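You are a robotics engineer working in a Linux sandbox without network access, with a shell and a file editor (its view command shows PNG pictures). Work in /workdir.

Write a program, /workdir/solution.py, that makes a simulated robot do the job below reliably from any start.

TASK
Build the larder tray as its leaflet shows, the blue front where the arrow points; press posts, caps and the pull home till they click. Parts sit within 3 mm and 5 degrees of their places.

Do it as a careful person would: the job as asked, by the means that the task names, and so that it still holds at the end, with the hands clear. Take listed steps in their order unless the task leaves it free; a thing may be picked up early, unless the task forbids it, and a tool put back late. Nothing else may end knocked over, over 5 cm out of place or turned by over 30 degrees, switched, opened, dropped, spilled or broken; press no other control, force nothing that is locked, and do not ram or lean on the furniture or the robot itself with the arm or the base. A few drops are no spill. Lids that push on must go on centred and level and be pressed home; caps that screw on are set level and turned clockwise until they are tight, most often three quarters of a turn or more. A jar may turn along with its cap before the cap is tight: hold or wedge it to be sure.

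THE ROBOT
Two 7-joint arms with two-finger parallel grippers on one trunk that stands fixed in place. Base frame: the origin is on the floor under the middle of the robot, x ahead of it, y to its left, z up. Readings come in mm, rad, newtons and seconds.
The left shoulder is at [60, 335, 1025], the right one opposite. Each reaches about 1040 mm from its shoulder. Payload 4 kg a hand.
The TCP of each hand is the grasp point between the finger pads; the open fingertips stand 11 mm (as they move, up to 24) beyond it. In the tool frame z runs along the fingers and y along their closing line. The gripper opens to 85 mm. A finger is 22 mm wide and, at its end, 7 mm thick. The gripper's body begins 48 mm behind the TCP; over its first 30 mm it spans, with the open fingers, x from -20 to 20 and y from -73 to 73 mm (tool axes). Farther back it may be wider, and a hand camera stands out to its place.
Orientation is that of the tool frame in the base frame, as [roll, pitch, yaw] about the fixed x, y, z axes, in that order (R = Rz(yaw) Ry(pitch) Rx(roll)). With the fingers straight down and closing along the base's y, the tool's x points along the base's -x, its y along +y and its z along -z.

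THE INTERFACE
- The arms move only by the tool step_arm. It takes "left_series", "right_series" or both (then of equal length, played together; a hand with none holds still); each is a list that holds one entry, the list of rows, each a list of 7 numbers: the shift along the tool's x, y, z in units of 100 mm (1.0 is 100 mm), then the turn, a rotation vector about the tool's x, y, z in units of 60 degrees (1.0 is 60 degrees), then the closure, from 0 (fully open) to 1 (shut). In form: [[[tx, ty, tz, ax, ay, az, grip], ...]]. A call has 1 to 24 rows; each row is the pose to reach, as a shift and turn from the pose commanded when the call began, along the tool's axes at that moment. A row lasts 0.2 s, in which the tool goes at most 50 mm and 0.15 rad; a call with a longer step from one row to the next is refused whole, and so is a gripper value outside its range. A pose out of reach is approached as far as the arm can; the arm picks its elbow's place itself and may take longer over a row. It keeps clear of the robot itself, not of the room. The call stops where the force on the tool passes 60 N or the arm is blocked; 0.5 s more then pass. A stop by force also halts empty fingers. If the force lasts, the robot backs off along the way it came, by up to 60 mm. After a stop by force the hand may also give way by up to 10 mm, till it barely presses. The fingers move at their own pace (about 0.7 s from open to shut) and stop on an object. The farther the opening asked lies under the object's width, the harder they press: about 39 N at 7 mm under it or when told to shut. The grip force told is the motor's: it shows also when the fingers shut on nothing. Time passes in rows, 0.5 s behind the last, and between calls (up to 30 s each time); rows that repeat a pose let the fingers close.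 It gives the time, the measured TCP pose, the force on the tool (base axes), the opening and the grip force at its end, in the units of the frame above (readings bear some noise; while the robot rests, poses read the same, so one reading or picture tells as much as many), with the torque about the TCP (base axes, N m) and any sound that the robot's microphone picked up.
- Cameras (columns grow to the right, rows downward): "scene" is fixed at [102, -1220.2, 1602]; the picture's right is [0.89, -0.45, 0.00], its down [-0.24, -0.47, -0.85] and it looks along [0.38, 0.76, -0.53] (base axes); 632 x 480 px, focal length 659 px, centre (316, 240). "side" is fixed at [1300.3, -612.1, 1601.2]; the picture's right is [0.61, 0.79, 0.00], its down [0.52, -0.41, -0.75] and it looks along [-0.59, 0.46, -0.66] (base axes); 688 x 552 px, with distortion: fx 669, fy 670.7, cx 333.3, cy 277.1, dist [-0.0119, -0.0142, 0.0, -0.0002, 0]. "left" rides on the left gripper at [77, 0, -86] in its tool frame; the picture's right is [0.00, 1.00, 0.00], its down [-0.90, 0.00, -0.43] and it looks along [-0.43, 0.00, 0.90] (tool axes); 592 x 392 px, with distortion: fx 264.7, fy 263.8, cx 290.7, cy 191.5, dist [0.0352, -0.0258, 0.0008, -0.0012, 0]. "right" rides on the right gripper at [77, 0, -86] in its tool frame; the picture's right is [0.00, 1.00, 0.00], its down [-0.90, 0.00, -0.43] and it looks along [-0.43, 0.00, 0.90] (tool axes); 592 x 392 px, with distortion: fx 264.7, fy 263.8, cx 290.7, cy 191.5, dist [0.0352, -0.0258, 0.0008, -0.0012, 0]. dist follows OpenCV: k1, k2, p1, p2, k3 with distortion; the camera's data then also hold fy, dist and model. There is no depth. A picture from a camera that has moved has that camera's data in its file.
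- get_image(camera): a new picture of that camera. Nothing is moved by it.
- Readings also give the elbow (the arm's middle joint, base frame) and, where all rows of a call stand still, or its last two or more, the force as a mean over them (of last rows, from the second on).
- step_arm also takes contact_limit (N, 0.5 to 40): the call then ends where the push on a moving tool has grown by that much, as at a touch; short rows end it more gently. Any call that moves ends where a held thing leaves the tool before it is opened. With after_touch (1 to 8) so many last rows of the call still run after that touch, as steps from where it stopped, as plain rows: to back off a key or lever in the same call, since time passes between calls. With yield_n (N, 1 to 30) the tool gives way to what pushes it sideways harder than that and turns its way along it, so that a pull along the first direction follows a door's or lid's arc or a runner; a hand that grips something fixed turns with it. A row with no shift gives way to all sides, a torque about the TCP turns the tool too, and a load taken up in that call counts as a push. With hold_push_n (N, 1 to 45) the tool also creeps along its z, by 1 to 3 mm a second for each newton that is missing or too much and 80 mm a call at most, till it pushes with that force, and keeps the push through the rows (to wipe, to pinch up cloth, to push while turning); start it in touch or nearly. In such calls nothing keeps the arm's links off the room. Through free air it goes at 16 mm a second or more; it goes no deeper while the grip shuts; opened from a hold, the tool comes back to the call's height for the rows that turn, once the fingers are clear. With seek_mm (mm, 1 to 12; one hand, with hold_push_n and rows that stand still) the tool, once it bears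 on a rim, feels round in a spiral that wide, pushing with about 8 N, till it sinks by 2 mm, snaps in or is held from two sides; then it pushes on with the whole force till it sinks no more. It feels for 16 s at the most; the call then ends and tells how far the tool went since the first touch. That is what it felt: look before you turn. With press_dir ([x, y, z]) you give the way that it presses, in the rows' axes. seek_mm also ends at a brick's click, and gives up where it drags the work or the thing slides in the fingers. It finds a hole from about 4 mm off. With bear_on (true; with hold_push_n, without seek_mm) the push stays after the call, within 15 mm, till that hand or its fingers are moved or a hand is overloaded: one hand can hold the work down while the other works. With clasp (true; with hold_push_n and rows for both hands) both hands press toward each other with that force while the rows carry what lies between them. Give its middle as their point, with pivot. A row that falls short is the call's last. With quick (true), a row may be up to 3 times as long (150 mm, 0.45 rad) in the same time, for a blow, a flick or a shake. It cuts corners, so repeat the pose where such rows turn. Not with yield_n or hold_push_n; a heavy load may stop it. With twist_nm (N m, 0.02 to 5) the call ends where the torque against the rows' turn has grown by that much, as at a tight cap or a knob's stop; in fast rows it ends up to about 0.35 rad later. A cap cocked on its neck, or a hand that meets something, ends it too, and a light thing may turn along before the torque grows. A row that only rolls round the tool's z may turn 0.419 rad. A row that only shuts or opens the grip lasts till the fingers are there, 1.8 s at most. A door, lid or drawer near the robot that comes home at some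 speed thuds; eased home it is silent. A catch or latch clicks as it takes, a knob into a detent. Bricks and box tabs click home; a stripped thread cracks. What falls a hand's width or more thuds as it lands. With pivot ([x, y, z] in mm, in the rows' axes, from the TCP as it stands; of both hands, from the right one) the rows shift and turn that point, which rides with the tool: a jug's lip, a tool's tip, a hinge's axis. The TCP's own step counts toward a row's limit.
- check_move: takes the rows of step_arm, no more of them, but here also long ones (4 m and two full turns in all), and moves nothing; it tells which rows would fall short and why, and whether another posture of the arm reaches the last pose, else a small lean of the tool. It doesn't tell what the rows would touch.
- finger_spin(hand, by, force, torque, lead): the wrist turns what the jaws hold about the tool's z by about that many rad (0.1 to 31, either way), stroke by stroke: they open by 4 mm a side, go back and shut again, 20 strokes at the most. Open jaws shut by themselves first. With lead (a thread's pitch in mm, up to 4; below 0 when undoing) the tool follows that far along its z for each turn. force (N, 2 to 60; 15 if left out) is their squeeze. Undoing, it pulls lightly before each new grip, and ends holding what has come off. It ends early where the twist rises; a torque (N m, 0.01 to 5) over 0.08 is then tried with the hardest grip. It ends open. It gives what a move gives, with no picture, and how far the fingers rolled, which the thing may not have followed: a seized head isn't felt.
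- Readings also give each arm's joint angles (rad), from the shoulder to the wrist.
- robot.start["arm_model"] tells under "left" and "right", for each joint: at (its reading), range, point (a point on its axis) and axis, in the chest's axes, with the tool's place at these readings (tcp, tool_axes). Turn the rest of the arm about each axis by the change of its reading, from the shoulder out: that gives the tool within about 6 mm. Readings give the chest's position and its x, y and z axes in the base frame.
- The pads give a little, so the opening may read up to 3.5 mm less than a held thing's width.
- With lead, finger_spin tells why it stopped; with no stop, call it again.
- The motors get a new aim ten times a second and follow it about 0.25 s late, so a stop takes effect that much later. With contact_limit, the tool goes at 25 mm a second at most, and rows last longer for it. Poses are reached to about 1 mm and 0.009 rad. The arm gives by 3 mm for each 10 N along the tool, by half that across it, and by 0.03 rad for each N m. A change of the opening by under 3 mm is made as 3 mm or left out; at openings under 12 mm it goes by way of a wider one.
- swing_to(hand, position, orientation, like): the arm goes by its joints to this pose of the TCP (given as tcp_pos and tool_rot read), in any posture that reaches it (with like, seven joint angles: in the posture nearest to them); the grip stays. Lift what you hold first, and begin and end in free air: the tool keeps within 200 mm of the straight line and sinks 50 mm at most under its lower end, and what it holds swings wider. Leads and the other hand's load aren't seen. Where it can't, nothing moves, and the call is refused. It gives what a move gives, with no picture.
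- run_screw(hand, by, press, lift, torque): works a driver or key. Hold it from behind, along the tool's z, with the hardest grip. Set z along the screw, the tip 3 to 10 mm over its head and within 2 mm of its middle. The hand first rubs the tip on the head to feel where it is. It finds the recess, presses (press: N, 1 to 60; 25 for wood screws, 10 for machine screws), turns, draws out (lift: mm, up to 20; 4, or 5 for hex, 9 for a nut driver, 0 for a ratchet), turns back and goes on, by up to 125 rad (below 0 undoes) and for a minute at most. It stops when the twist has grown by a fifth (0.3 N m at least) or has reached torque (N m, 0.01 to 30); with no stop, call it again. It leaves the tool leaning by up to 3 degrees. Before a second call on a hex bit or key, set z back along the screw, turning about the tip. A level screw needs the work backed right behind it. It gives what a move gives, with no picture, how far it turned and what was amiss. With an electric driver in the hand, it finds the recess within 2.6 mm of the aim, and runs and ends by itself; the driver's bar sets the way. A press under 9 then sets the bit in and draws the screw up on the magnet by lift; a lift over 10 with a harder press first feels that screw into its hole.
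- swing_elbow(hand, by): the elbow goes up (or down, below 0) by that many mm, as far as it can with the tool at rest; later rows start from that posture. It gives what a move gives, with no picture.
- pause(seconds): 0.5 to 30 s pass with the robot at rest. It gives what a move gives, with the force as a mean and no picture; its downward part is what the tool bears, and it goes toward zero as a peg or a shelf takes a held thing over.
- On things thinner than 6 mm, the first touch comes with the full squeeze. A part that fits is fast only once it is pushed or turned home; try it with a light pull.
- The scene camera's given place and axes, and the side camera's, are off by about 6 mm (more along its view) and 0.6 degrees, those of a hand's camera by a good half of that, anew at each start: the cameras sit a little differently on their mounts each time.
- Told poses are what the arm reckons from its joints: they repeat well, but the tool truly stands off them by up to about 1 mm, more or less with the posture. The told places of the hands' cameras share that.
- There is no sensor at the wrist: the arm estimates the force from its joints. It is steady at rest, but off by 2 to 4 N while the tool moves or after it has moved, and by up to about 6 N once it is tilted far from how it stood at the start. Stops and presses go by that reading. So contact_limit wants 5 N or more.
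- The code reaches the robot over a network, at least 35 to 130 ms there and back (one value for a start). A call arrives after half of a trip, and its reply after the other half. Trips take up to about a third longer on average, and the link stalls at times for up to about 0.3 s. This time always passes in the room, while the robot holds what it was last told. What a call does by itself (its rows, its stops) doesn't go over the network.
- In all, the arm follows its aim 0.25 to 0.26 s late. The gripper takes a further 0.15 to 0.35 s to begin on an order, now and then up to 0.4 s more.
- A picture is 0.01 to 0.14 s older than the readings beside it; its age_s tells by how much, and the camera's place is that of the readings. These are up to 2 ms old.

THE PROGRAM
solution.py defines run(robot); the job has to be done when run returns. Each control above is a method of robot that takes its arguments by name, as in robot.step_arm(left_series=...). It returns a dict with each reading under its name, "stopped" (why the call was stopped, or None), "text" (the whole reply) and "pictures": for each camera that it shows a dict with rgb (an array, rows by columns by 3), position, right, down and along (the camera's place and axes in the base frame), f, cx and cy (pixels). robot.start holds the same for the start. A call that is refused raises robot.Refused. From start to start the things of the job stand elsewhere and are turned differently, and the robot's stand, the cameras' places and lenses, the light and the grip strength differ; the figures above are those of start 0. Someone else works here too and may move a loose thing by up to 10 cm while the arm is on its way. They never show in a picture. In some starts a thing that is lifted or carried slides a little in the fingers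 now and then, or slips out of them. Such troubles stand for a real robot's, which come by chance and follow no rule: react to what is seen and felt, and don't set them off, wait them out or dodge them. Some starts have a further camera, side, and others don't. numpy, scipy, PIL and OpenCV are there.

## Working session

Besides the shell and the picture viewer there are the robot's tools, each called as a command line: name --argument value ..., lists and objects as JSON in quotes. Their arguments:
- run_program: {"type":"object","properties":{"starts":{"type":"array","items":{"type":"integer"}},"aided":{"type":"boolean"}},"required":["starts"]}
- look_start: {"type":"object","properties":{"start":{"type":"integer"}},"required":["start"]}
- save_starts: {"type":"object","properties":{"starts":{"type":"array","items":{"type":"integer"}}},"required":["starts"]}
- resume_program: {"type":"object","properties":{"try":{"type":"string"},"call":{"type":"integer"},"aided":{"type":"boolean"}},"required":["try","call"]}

Start 0 reads:
t: 0.0
left_tcp_pos: [446.3, 109.5, 1057.6]
left_tool_rot: [-3.142, 0.0, 3.14]
left_ft_force: [0.0, 0.0, 0.0]
left_ft_torque: [0.0, 0.0, 0.0]
left_opening: 85.2
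left_finger_force: 0.0
left_joint angles: [0.044, 0.415, -0.721, 1.405, 0.272, 1.422, 2.379]
left_elbow: [226.1, 330.1, 1412.1]
right_tcp_pos: [407.5, -359.7, 1098.3]
right_tool_rot: [-3.14, 0.0, -3.14]
right_ft_force: [0.0, 0.0, 0.0]
right_ft_torque: [0.0, 0.0, 0.0]
right_opening: 85.2
right_finger_force: 0.0
right_joint angles: [1.955, -0.62, 1.307, 1.627, 0.6, 1.677, 2.512]
right_elbow: [159.1, -548.0, 1371.0]
chest position: [0.1, 0.1, 1024.9]
chest axes: [[1.0, -0.0004, 0.0], [0.0004, 1.0, 0.0], [0.0, 0.0, 1.0]]
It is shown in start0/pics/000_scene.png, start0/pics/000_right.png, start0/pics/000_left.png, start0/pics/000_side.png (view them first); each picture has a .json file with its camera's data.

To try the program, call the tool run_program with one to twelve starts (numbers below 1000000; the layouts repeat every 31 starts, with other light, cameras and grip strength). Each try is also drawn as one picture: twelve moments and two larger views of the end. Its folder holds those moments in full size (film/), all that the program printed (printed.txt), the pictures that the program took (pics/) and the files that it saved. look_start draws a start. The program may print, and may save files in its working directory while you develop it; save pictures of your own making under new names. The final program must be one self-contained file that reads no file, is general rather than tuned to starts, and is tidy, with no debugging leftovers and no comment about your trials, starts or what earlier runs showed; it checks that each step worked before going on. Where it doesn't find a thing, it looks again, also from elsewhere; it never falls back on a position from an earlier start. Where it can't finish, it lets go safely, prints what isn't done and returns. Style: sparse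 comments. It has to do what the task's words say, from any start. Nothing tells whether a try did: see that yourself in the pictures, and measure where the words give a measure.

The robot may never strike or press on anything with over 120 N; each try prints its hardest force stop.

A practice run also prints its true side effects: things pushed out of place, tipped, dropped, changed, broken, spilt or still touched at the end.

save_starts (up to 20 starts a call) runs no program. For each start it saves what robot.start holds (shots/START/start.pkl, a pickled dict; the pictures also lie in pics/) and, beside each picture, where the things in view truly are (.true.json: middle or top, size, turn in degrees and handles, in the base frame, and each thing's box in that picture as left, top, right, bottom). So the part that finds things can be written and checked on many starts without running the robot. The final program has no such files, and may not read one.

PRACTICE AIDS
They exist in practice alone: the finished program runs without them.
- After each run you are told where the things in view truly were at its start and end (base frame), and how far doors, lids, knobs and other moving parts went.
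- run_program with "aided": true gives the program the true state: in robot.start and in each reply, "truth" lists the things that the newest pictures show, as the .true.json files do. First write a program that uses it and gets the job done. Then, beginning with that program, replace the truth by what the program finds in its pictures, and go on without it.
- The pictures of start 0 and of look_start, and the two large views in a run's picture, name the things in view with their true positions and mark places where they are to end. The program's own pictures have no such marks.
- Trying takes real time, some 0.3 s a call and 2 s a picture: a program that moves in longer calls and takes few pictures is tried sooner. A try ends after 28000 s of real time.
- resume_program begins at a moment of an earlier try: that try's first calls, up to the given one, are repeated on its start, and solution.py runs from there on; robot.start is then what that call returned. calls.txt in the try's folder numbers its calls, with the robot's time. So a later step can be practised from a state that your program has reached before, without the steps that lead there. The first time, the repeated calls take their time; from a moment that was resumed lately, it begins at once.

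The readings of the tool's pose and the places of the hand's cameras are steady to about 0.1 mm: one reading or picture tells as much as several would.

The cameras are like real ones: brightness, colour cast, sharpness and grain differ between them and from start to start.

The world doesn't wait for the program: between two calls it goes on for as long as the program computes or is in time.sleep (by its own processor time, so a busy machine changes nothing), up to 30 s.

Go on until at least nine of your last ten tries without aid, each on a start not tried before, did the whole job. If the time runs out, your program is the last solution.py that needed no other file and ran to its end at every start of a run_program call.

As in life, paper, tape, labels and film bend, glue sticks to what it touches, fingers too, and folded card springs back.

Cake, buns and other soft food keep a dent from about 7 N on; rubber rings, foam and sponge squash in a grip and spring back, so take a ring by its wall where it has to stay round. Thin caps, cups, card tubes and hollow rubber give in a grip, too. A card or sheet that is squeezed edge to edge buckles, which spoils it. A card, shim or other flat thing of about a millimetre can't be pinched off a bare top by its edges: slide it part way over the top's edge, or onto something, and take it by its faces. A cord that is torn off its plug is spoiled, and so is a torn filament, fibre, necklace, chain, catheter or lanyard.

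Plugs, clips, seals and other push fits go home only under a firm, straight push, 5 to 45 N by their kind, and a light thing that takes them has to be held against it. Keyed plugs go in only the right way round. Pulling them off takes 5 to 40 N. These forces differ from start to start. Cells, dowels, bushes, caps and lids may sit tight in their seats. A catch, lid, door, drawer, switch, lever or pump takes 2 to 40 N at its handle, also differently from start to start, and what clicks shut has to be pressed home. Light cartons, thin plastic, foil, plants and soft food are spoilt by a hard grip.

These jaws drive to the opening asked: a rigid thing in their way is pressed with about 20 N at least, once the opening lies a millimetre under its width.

```bash
cd /workdir; ls -laR . | head -60; cat start0/pics/*.json; nproc; free -g
```

```text
.:
total 16
drwxr-xr-x  4 agent agent 4096 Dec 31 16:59 .
drwxr-xr-x 22 root  root  4096 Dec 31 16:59 ..
drwxr-xr-x  2 agent agent 4096 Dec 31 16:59 pics
drwxr-xr-x  3 agent agent 4096 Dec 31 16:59 start0

./pics:
total 8
drwxr-xr-x 2 agent agent 4096 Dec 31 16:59 .
drwxr-xr-x 4 agent agent 4096 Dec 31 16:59 ..

./start0:
total 12
drwxr-xr-x 3 agent agent 4096 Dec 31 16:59 .
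drwxr-xr-x 4 agent agent 4096 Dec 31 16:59 ..
drwxr-xr-x 2 agent agent 4096 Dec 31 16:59 pics

./start0/pics:
total 1660
drwxr-xr-x 2 agent agent   4096 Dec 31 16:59 .
drwxr-xr-x 3 agent agent   4096 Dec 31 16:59 ..
-rw-r--r-- 1 agent agent    274 Jan  1  1970 000_left.json
-rw-r--r-- 1 agent agent 296730 Jan  1  1970 000_left.png
-rw-r--r-- 1 agent agent    275 Jan  1  1970 000_right.json
-rw-r--r-- 1 agent agent 312564 Jan  1  1970 000_right.png
-rw-r--r-- 1 agent agent    197 Jan  1  1970 000_scene.json
-rw-r--r-- 1 agent agent 501856 Jan  1  1970 000_scene.png
-rw-r--r-- 1 agent agent    274 Jan  1  1970 000_side.json
-rw-r--r-- 1 agent agent 554611 Jan  1  1970 000_side.png
{"position": [369.3, 109.9, 1142.8], "right": [0.0017, 1.0, -0.0005], "down": [0.9026, -0.0014, 0.4306], "along": [0.4306, -0.0012, -0.9026], "f": 264.7, "cx": 290.7, "cy": 191.5, "fy": 263.8, "dist": [0.0352, -0.0258, 0.0008, -0.0012, 0], "model": "radial", "age_s": 0.107}{"position": [331.0, -360.0, 1184.7], "right": [-0.0004, 1.0, -0.0007], "down": [0.9025, 0.0007, 0.4307], "along": [0.4307, -0.0005, -0.9025], "f": 264.7, "cx": 290.7, "cy": 191.5, "fy": 263.8, "dist": [0.0352, -0.0258, 0.0008, -0.0012, 0], "model": "radial", "age_s": 0.101}{"position": [102.0, -1220.2, 1602.0], "right": [0.893, -0.4501, 0.0], "down": [-0.2376, -0.4714, -0.8493], "along": [0.3823, 0.7584, -0.5279], "f": 659.4, "cx": 316.0, "cy": 240.0, "age_s": 0.098}{"position": [1300.3, -612.1, 1601.2], "right": [0.6123, 0.7906, 0.0], "down": [0.5243, -0.4061, -0.7485], "along": [-0.5918, 0.4583, -0.6632], "f": 669.0, "cx": 333.3, "cy": 277.1, "fy": 670.7, "dist": [-0.0119, -0.0142, 0.0, -0.0002, 0], "model": "radial", "age_s": 0.112}2
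               total        used        free      shared  buff/cache   available
Mem:               3           0           3           0           0           3
Swap:              0           0           0
```

View /workdir/start0/pics/000_scene.png

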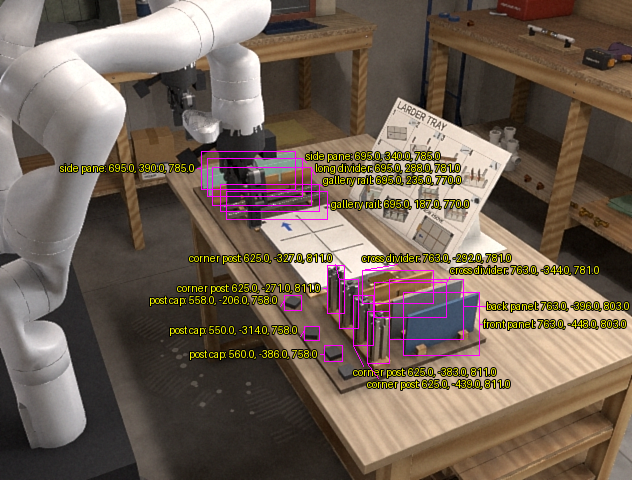

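View /workdir/start0/pics/000_right.png

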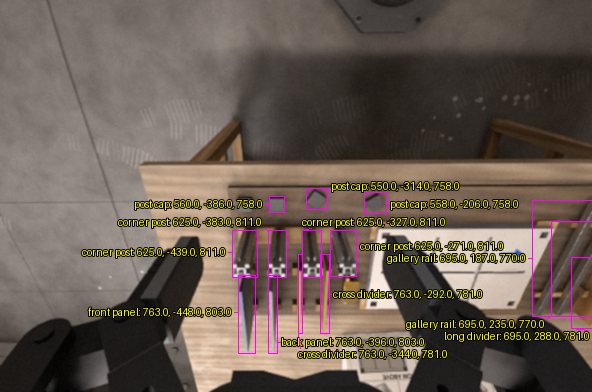

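View /workdir/start0/pics/000_left.png

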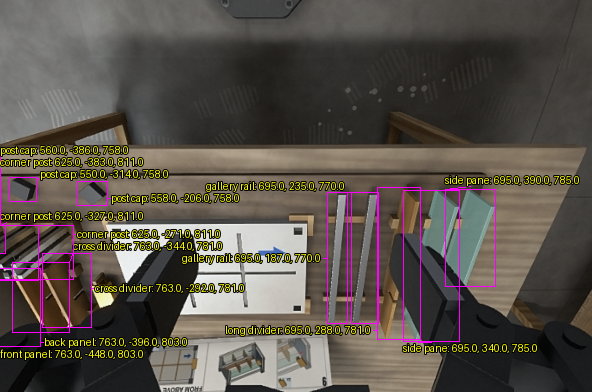

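View /workdir/start0/pics/000_side.png

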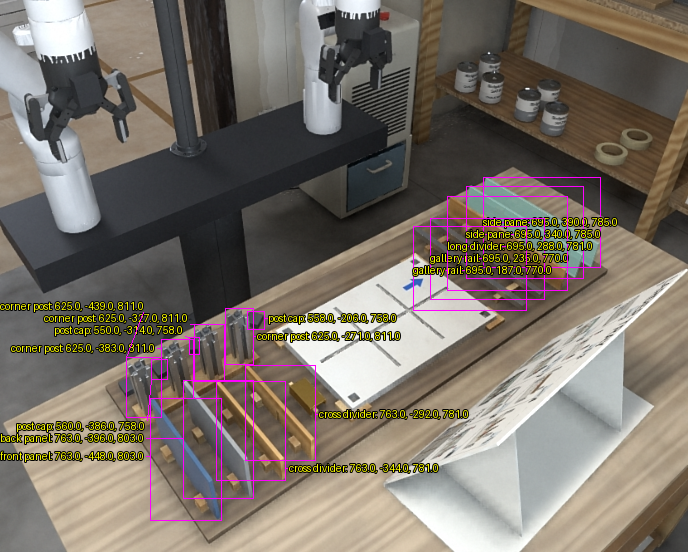

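save_starts --starts '[0,1,2,3,4,5,6,7,8,9,10,11,12,13,14,15,16,17,18,19]'

```text
shots/0: start.pkl, pics/000_scene.true.json, pics/000_right.true.json, pics/000_left.true.json, pics/000_side.true.json
shots/1: start.pkl, pics/000_scene.true.json, pics/000_right.true.json, pics/000_left.true.json, pics/000_side.true.json
shots/2: start.pkl, pics/000_scene.true.json, pics/000_right.true.json, pics/000_left.true.json, pics/000_side.true.json
shots/3: start.pkl, pics/000_scene.true.json, pics/000_right.true.json, pics/000_left.true.json, pics/000_side.true.json
shots/4: start.pkl, pics/000_scene.true.json, pics/000_right.true.json, pics/000_left.true.json, pics/000_side.true.json
shots/5: start.pkl, pics/000_scene.true.json, pics/000_right.true.json, pics/000_left.true.json, pics/000_side.true.json
shots/6: start.pkl, pics/000_scene.true.json, pics/000_right.true.json, pics/000_left.true.json, pics/000_side.true.json
shots/7: start.pkl, pics/000_scene.true.json, pics/000_right.true.json, pics/000_left.true.json, pics/000_side.true.json
shots/8: start.pkl, pics/000_scene.true.json, pics/000_right.true.json, pics/000_left.true.json, pics/000_side.true.json
shots/9: start.pkl, pics/000_scene.true.json, pics/000_right.true.json, pics/000_left.true.json, pics/000_side.true.json
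shots/10: start.pkl, pics/000_scene.true.json, pics/000_right.true.json, pics/000_left.true.json, pics/000_side.true.json
shots/11: start.pkl, pics/000_scene.true.json, pics/000_right.true.json, pics/000_left.true.json, pics/000_side.true.json
shots/12: start.pkl, pics/000_scene.true.json, pics/000_right.true.json, pics/000_left.true.json, pics/000_side.true.json
shots/13: start.pkl, pics/000_scene.true.json, pics/000_right.true.json, pics/000_left.true.json, pics/000_side.true.json
shots/14: start.pkl, pics/000_scene.true.json, pics/000_right.true.json, pics/000_left.true.json, pics/000_side.true.json
shots/15: start.pkl, pics/000_scene.true.json, pics/000_right.true.json, pics/000_left.true.json, pics/000_side.true.json
shots/16: start.pkl, pics/000_scene.true.json, pics/000_right.true.json, pics/000_left.true.json, pics/000_side.true.json
shots/17: start.pkl, pics/000_scene.true.json, pics/000_right.true.json, pics/000_left.true.json, pics/000_side.true.json
shots/18: start.pkl, pics/000_scene.true.json, pics/000_right.true.json, pics/000_left.true.json, pics/000_side.true.json
shots/19: start.pkl, pics/000_scene.true.json, pics/000_right.true.json, pics/000_left.true.json
```

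```bash
cd /workdir; ls -R shots/0; for c in scene right left side; do echo $c; cat shots/0/pics/000_$c.true.json; echo; done; python3 -c "
import pickle
s=pickle.load(open('shots/0/start.pkl','rb'))
for k,v in s.items():
    if k=='pictures': print(k,{a:list(b.keys()) for a,b in v.items()})
    else: print(k,repr(v))
"; python3 -V; pip list 2>/dev/null
```

```text
shots/0:
pics
start.pkl

shots/0/pics:
000_left.json
000_left.png
000_left.true.json
000_right.json
000_right.png
000_right.true.json
000_scene.json
000_scene.png
000_scene.true.json
000_side.json
000_side.png
000_side.true.json
scene
{"time_s": 0.0, "things": [{"name": "side pane", "centre": [695.0, 390.0, 785.0], "size": [284.0, 6.0, 58.0], "yaw": 0.0, "tilt": 0, "foot_top_z": [756.0, 814.0], "box": [201, 151, 295, 189]}, {"name": "gallery rail", "centre": [695.0, 235.0, 770.0], "size": [284.0, 12.0, 12.0], "yaw": 0.0, "tilt": 0, "foot_top_z": [764.0, 776.0], "box": [220, 184, 319, 211]}, {"name": "side pane", "centre": [695.0, 340.0, 785.0], "size": [284.0, 6.0, 58.0], "yaw": 0.0, "tilt": 0, "foot_top_z": [756.0, 814.0], "box": [207, 158, 302, 196]}, {"name": "gallery rail", "centre": [695.0, 187.0, 770.0], "size": [284.0, 12.0, 12.0], "yaw": 0.0, "tilt": 0, "foot_top_z": [764.0, 776.0], "box": [226, 191, 327, 219]}, {"name": "front panel", "centre": [763.0, -448.0, 803.0], "size": [6.0, 164.0, 94.0], "yaw": -90.0, "tilt": 0, "foot_top_z": [756.0, 850.0], "box": [403, 292, 479, 355]}, {"name": "back panel", "centre": [763.0, -396.0, 803.0], "size": [6.0, 164.0, 94.0], "yaw": -90.0, "tilt": 0, "foot_top_z": [756.0, 850.0], "box": [389, 279, 463, 339]}, {"name": "long divider", "centre": [695.0, 288.0, 781.0], "size": [292.0, 6.0, 50.0], "yaw": 0.0, "tilt": 0, "foot_top_z": [756.0, 806.0], "box": [212, 167,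 311, 205]}, {"name": "cross divider", "centre": [763.0, -344.0, 781.0], "size": [6.0, 172.0, 50.0], "yaw": -90.0, "tilt": 0, "foot_top_z": [756.0, 806.0], "box": [374, 282, 446, 317]}, {"name": "cross divider", "centre": [763.0, -292.0, 781.0], "size": [6.0, 172.0, 50.0], "yaw": -90.0, "tilt": 0, "foot_top_z": [756.0, 806.0], "box": [362, 270, 433, 303]}, {"name": "corner post", "centre": [625.0, -271.0, 811.0], "size": [26.0, 26.0, 113.0], "yaw": -90.0, "tilt": 0, "foot_top_z": [755.0, 868.0], "box": [327, 265, 344, 313]}, {"name": "post cap", "centre": [550.0, -314.0, 758.0], "size": [27.0, 27.0, 12.0], "yaw": -34.0, "tilt": 0, "foot_top_z": [752.0, 764.0], "box": [304, 326, 319, 340]}, {"name": "corner post", "centre": [625.0, -327.0, 811.0], "size": [26.0, 26.0, 113.0], "yaw": -90.0, "tilt": 0, "foot_top_z": [755.0, 868.0], "box": [339, 279, 358, 328]}, {"name": "post cap", "centre": [558.0, -206.0, 758.0], "size": [27.0, 27.0, 12.0], "yaw": 123.0, "tilt": 0, "foot_top_z": [752.0, 764.0], "box": [284, 295, 301, 310]}, {"name": "corner post", "centre": [625.0, -383.0, 811.0], "size": [26.0, 26.0, 113.0], "yaw": -90.0, "tilt": 0, "foot_top_z": [755.0, 868.0], "box": [353, 295, 373, 345]}, {"name": "post cap", "centre": [560.0, -386.0, 758.0], "size": [27.0, 27.0, 12.0], "yaw": -90.0, "tilt": 0, "foot_top_z": [752.0, 764.0], "box": [324, 345, 342, 361]}, {"name": "corner post", "centre": [625.0, -439.0, 811.0], "size": [26.0, 26.0, 113.0], "yaw": -90.0, "tilt": 0, "foot_top_z": [755.0, 868.0], "box": [367, 311, 389, 363]}]}
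right
{"time_s": 0.0, "things": [{"name": "side pane", "centre": [695.0, 390.0, 785.0], "size": [284.0, 6.0, 58.0], "yaw": 0.0, "tilt": 0, "foot_top_z": [756.0, 814.0]}, {"name": "gallery rail", "centre": [695.0, 235.0, 770.0], "size": [284.0, 12.0, 12.0], "yaw": 0.0, "tilt": 0, "foot_top_z": [764.0, 776.0], "box": [551, 221, 603, 316]}, {"name": "side pane", "centre": [695.0, 340.0, 785.0], "size": [284.0, 6.0, 58.0], "yaw": 0.0, "tilt": 0, "foot_top_z": [756.0, 814.0]}, {"name": "gallery rail", "centre": [695.0, 187.0, 770.0], "size": [284.0, 12.0, 12.0], "yaw": 0.0, "tilt": 0, "foot_top_z": [764.0, 776.0], "box": [532, 200, 602, 316]}, {"name": "front panel", "centre": [763.0, -448.0, 803.0], "size": [6.0, 164.0, 94.0], "yaw": -90.0, "tilt": 0, "foot_top_z": [756.0, 850.0], "box": [238, 275, 255, 353]}, {"name": "back panel", "centre": [763.0, -396.0, 803.0], "size": [6.0, 164.0, 94.0], "yaw": -90.0, "tilt": 0, "foot_top_z": [756.0, 850.0], "box": [268, 275, 277, 353]}, {"name": "long divider", "centre": [695.0, 288.0, 781.0], "size": [292.0, 6.0, 50.0], "yaw": 0.0, "tilt": 0, "foot_top_z": [756.0, 806.0], "box": [571, 257, 603, 328]}, {"name": "cross divider", "centre": [763.0, -344.0, 781.0], "size": [6.0, 172.0, 50.0], "yaw": -90.0, "tilt": 0, "foot_top_z": [756.0, 806.0], "box": [298, 254, 302, 333]}, {"name": "cross divider", "centre": [763.0, -292.0, 781.0], "size": [6.0, 172.0, 50.0], "yaw": -90.0, "tilt": 0, "foot_top_z": [756.0, 806.0], "box": [320, 254, 329, 333]}, {"name": "corner post", "centre": [625.0, -271.0, 811.0], "size": [26.0, 26.0, 113.0], "yaw": -90.0, "tilt": 0, "foot_top_z": [755.0, 868.0], "box": [330, 230, 356, 276]}, {"name": "post cap", "centre": [550.0, -314.0, 758.0], "size": [27.0, 27.0, 12.0], "yaw": -34.0, "tilt": 0, "foot_top_z": [752.0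, 764.0], "box": [306, 188, 327, 209]}, {"name": "corner post", "centre": [625.0, -327.0, 811.0], "size": [26.0, 26.0, 113.0], "yaw": -90.0, "tilt": 0, "foot_top_z": [755.0, 868.0], "box": [302, 230, 321, 277]}, {"name": "post cap", "centre": [558.0, -206.0, 758.0], "size": [27.0, 27.0, 12.0], "yaw": 123.0, "tilt": 0, "foot_top_z": [752.0, 764.0], "box": [364, 192, 386, 213]}, {"name": "corner post", "centre": [625.0, -383.0, 811.0], "size": [26.0, 26.0, 113.0], "yaw": -90.0, "tilt": 0, "foot_top_z": [755.0, 868.0], "box": [268, 230, 286, 277]}, {"name": "post cap", "centre": [560.0, -386.0, 758.0], "size": [27.0, 27.0, 12.0], "yaw": -90.0, "tilt": 0, "foot_top_z": [752.0, 764.0], "box": [269, 196, 284, 212]}, {"name": "corner post", "centre": [625.0, -439.0, 811.0], "size": [26.0, 26.0, 113.0], "yaw": -90.0, "tilt": 0, "foot_top_z": [755.0, 868.0], "box": [232, 230, 257, 277]}]}
left
{"time_s": 0.0, "things": [{"name": "side pane", "centre": [695.0, 390.0, 785.0], "size": [284.0, 6.0, 58.0], "yaw": 0.0, "tilt": 0, "foot_top_z": [756.0, 814.0], "box": [445, 189, 495, 286]}, {"name": "gallery rail", "centre": [695.0, 235.0, 770.0], "size": [284.0, 12.0, 12.0], "yaw": 0.0, "tilt": 0, "foot_top_z": [764.0, 776.0], "box": [351, 192, 378, 323]}, {"name": "side pane", "centre": [695.0, 340.0, 785.0], "size": [284.0, 6.0, 58.0], "yaw": 0.0, "tilt": 0, "foot_top_z": [756.0, 814.0], "box": [403, 190, 459, 341]}, {"name": "gallery rail", "centre": [695.0, 187.0, 770.0], "size": [284.0, 12.0, 12.0], "yaw": 0.0, "tilt": 0, "foot_top_z": [764.0, 776.0], "box": [327, 192, 347, 323]}, {"name": "front panel", "centre": [763.0, -448.0, 803.0], "size": [6.0, 164.0, 94.0], "yaw": -90.0, "tilt": 0, "foot_top_z": [756.0, 850.0], "box": [-24, 275, -7, 360]}, {"name": "back panel", "centre": [763.0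, -396.0, 803.0], "size": [6.0, 164.0, 94.0], "yaw": -90.0, "tilt": 0, "foot_top_z": [756.0, 850.0], "box": [-24, 268, 40, 346]}, {"name": "long divider", "centre": [695.0, 288.0, 781.0], "size": [292.0, 6.0, 50.0], "yaw": 0.0, "tilt": 0, "foot_top_z": [756.0, 806.0], "box": [377, 187, 420, 339]}, {"name": "cross divider", "centre": [763.0, -344.0, 781.0], "size": [6.0, 172.0, 50.0], "yaw": -90.0, "tilt": 0, "foot_top_z": [756.0, 806.0], "box": [12, 262, 69, 332]}, {"name": "cross divider", "centre": [763.0, -292.0, 781.0], "size": [6.0, 172.0, 50.0], "yaw": -90.0, "tilt": 0, "foot_top_z": [756.0, 806.0], "box": [42, 253, 91, 327]}, {"name": "corner post", "centre": [625.0, -271.0, 811.0], "size": [26.0, 26.0, 113.0], "yaw": -90.0, "tilt": 0, "foot_top_z": [755.0, 868.0], "box": [-3, 225, 73, 279]}, {"name": "post cap", "centre": [550.0, -314.0, 758.0], "size": [27.0, 27.0, 12.0], "yaw": -34.0, "tilt": 0, "foot_top_z": [752.0, 764.0], "box": [9, 177, 36, 201]}, {"name": "corner post", "centre": [625.0, -327.0, 811.0], "size": [26.0, 26.0, 113.0], "yaw": -90.0, "tilt": 0, "foot_top_z": [755.0, 868.0], "box": [-25, 225, 38, 280]}, {"name": "post cap", "centre": [558.0, -206.0, 758.0], "size": [27.0, 27.0, 12.0], "yaw": 123.0, "tilt": 0, "foot_top_z": [752.0, 764.0], "box": [77, 181, 107, 205]}, {"name": "corner post", "centre": [625.0, -383.0, 811.0], "size": [26.0, 26.0, 113.0], "yaw": -90.0, "tilt": 0, "foot_top_z": [755.0, 868.0], "box": [-25, 225, 5, 253]}, {"name": "post cap", "centre": [560.0, -386.0, 758.0], "size": [27.0, 27.0, 12.0], "yaw": -90.0, "tilt": 0, "foot_top_z": [752.0, 764.0], "box": [-25, 186, -3, 204]}, {"name": "corner post", "centre": [625.0, -439.0, 811.0], "size": [26.0, 26.0, 113.0], "yaw": -90.0, "tilt": 0, "foot_top_z": [755.0, 868.0]}]}
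side
{"time_s": 0.0, "things": [{"name": "side pane", "centre": [695.0, 390.0, 785.0], "size": [284.0, 6.0, 58.0], "yaw": 0.0, "tilt": 0, "foot_top_z": [756.0, 814.0], "box": [483, 177, 600, 267]}, {"name": "gallery rail", "centre": [695.0, 235.0, 770.0], "size": [284.0, 12.0, 12.0], "yaw": 0.0, "tilt": 0, "foot_top_z": [764.0, 776.0], "box": [430, 218, 544, 299]}, {"name": "side pane", "centre": [695.0, 340.0, 785.0], "size": [284.0, 6.0, 58.0], "yaw": 0.0, "tilt": 0, "foot_top_z": [756.0, 814.0], "box": [466, 186, 583, 278]}, {"name": "gallery rail", "centre": [695.0, 187.0, 770.0], "size": [284.0, 12.0, 12.0], "yaw": 0.0, "tilt": 0, "foot_top_z": [764.0, 776.0], "box": [413, 226, 526, 310]}, {"name": "front panel", "centre": [763.0, -448.0, 803.0], "size": [6.0, 164.0, 94.0], "yaw": -90.0, "tilt": 0, "foot_top_z": [756.0, 850.0], "box": [150, 398, 221, 520]}, {"name": "back panel", "centre": [763.0, -396.0, 803.0], "size": [6.0, 164.0, 94.0], "yaw": -90.0, "tilt": 0, "foot_top_z": [756.0, 850.0], "box": [183, 380, 253, 498]}, {"name": "long divider", "centre": [695.0, 288.0, 781.0], "size": [292.0, 6.0, 50.0], "yaw": 0.0, "tilt": 0, "foot_top_z": [756.0, 806.0], "box": [447, 196, 567, 290]}, {"name": "cross divider", "centre": [763.0, -344.0, 781.0], "size": [6.0, 172.0, 50.0], "yaw": -90.0, "tilt": 0, "foot_top_z": [756.0, 806.0], "box": [216, 381, 285, 480]}, {"name": "cross divider", "centre": [763.0, -292.0, 781.0], "size": [6.0, 172.0, 50.0], "yaw": -90.0, "tilt": 0, "foot_top_z": [756.0, 806.0], "box": [245, 365, 315, 460]}, {"name": "corner post", "centre": [625.0, -271.0, 811.0], "size": [26.0, 26.0, 113.0], "yaw": -90.0, "tilt": 0, "foot_top_z": [755.0, 868.0], "box": [225, 308, 253, 364]}, {"name": "post cap", "centre": [550.0, -314.0, 758.0], "size": [27.0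, 27.0, 12.0], "yaw": -34.0, "tilt": 0, "foot_top_z": [752.0, 764.0], "box": [189, 337, 199, 354]}, {"name": "corner post", "centre": [625.0, -327.0, 811.0], "size": [26.0, 26.0, 113.0], "yaw": -90.0, "tilt": 0, "foot_top_z": [755.0, 868.0], "box": [194, 324, 224, 381]}, {"name": "post cap", "centre": [558.0, -206.0, 758.0], "size": [27.0, 27.0, 12.0], "yaw": 123.0, "tilt": 0, "foot_top_z": [752.0, 764.0], "box": [247, 311, 264, 329]}, {"name": "corner post", "centre": [625.0, -383.0, 811.0], "size": [26.0, 26.0, 113.0], "yaw": -90.0, "tilt": 0, "foot_top_z": [755.0, 868.0], "box": [161, 339, 193, 398]}, {"name": "post cap", "centre": [560.0, -386.0, 758.0], "size": [27.0, 27.0, 12.0], "yaw": -90.0, "tilt": 0, "foot_top_z": [752.0, 764.0], "box": [151, 359, 167, 379]}, {"name": "corner post", "centre": [625.0, -439.0, 811.0], "size": [26.0, 26.0, 113.0], "yaw": -90.0, "tilt": 0, "foot_top_z": [755.0, 868.0], "box": [126, 357, 161, 417]}]}
stopped None
text 't: 0.0\nleft_tcp_pos: [446.3, 109.5, 1057.6]\nleft_tool_rot: [-3.142, 0.0, 3.14]\nleft_ft_force: [0.0, 0.0, 0.0]\nleft_ft_torque: [0.0, 0.0, 0.0]\nleft_opening: 85.2\nleft_finger_force: 0.0\nleft_joint angles: [0.044, 0.415, -0.721, 1.405, 0.272, 1.422, 2.379]\nleft_elbow: [226.1, 330.1, 1412.1]\nright_tcp_pos: [407.5, -359.7, 1098.3]\nright_tool_rot: [-3.14, 0.0, -3.14]\nright_ft_force: [0.0, 0.0, 0.0]\nright_ft_torque: [0.0, 0.0, 0.0]\nright_opening: 85.2\nright_finger_force: 0.0\nright_joint angles: [1.955, -0.62, 1.307, 1.627, 0.6, 1.677, 2.512]\nright_elbow: [159.1, -548.0, 1371.0]\nchest position: [0.1, 0.1, 1024.9]\nchest axes: [[1.0, -0.0004, 0.0], [0.0004, 1.0, 0.0], [0.0, 0.0, 1.0]]'
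t 0.0
left_tcp_pos [446.3, 109.5, 1057.6]
left_tool_rot [-3.142, 0.0, 3.14]
left_ft_force [0.0, 0.0, 0.0]
left_ft_torque [0.0, 0.0, 0.0]
left_opening 85.2
left_finger_force 0.0
left_joint angles [0.044, 0.415, -0.721, 1.405, 0.272, 1.422, 2.379]
left_elbow [226.1, 330.1, 1412.1]
right_tcp_pos [407.5, -359.7, 1098.3]
right_tool_rot [-3.14, 0.0, -3.14]
right_ft_force [0.0, 0.0, 0.0]
right_ft_torque [0.0, 0.0, 0.0]
right_opening 85.2
right_finger_force 0.0
right_joint angles [1.955, -0.62, 1.307, 1.627, 0.6, 1.677, 2.512]
right_elbow [159.1, -548.0, 1371.0]
chest position [0.1, 0.1, 1024.9]
chest axes [[1.0, -0.0004, 0.0], [0.0004, 1.0, 0.0], [0.0, 0.0, 1.0]]
pictures {'scene': ['position', 'right', 'down', 'along', 'f', 'cx', 'cy', 'age_s', 'rgb'], 'right': ['position', 'right', 'down', 'along', 'f', 'cx', 'cy', 'fy', 'dist', 'model', 'age_s', 'rgb'], 'left': ['position', 'right', 'down', 'along', 'f', 'cx', 'cy', 'fy', 'dist', 'model', 'age_s', 'rgb'], 'side': ['position', 'right', 'down', 'along', 'f', 'cx', 'cy', 'fy', 'dist', 'model', 'age_s', 'rgb']}
arm_model {'left': {'at': [0.04381, 0.41469, -0.72152, 1.40516, 0.2721, 1.42192, 2.37958], 'range': [[-3.05433, 3.05433], [-2.19911, 2.19911], [-3.05433, 3.05433], [0.03491, 2.53073], [-3.05433, 3.05433], [-2.04204, 2.04204], [-3.05433, 3.05433]], 'point': [[60.0, 330.0, -128.4], [60.2, 335.4, 0.0], [145.2, 338.0, 192.6], [225.8, 329.7, 386.8], [370.8, 182.6, 357.8], [446.4, 110.1, 342.1], [446.3, 109.8, 174.7]], 'axis': [[0.0, 0.0, -1.0], [0.0438, 0.999, 0.0], [0.4025, -0.0176, 0.9153], [0.6369, 0.7236, -0.2661], [0.7149, -0.6835, -0.1475], [0.691, 0.7228, -0.0004], [0.0003, -0.0009, -1.0]], 'slides': [False, False, False, False, False, False, False], 'tcp': [446.3, 109.7, 32.6], 'tool_axes': [[-1.0, 0.0008, -0.0003], [0.0008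, 1.0, -0.0009], [0.0003, -0.0009, -1.0]]}, 'right': {'at': [1.95425, -0.61977, 1.3069, 1.62682, 0.60004, 1.67709, 2.51153], 'range': [[-3.05433, 3.05433], [-2.19911, 2.19911], [-3.05433, 3.05433], [0.03491, 2.53073], [-3.05433, 3.05433], [-2.04204, 2.04204], [-3.05433, 3.05433]], 'point': [[60.0, -330.0, -128.4], [65.0, -328.0, 0.0], [116.6, -438.9, 171.3], [158.9, -548.2, 346.1], [322.7, -421.8, 371.7], [407.6, -359.4, 382.9], [407.6, -359.4, 215.4]], 'axis': [[0.0, 0.0, 1.0], [-0.9274, -0.3742, 0.0], [-0.2173, 0.5386, -0.814], [-0.5359, 0.6312, 0.5607], [-0.8024, -0.5874, -0.1056], [-0.5906, 0.807, -0.0011], [-0.0003, 0.0011, 1.0]], 'slides': [False, False, False, False, False, False, False], 'tcp': [407.6, -359.6, 73.4], 'tool_axes': [[-1.0, -0.0018, -0.0003], [-0.0018, 1.0, -0.0011], [0.0003, -0.0011, -1.0]]}}
Python 3.13.15
```

save_starts --starts '[20,21,22,23,24,25,26,27,28,29,30]'

```text
shots/20: start.pkl, pics/000_scene.true.json, pics/000_right.true.json, pics/000_left.true.json, pics/000_side.true.json
shots/21: start.pkl, pics/000_scene.true.json, pics/000_right.true.json, pics/000_left.true.json, pics/000_side.true.json
shots/22: start.pkl, pics/000_scene.true.json, pics/000_right.true.json, pics/000_left.true.json, pics/000_side.true.json
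shots/23: start.pkl, pics/000_scene.true.json, pics/000_right.true.json, pics/000_left.true.json, pics/000_side.true.json
shots/24: start.pkl, pics/000_scene.true.json, pics/000_right.true.json, pics/000_left.true.json, pics/000_side.true.json
shots/25: start.pkl, pics/000_scene.true.json, pics/000_right.true.json, pics/000_left.true.json, pics/000_side.true.json
shots/26: start.pkl, pics/000_scene.true.json, pics/000_right.true.json, pics/000_left.true.json, pics/000_side.true.json
shots/27: start.pkl, pics/000_scene.true.json, pics/000_right.true.json, pics/000_left.true.json, pics/000_side.true.json
shots/28: start.pkl, pics/000_scene.true.json, pics/000_right.true.json, pics/000_left.true.json, pics/000_side.true.json
shots/29: start.pkl, pics/000_scene.true.json, pics/000_right.true.json, pics/000_left.true.json, pics/000_side.true.json
shots/30: start.pkl, pics/000_scene.true.json, pics/000_right.true.json, pics/000_left.true.json, pics/000_side.true.json
```

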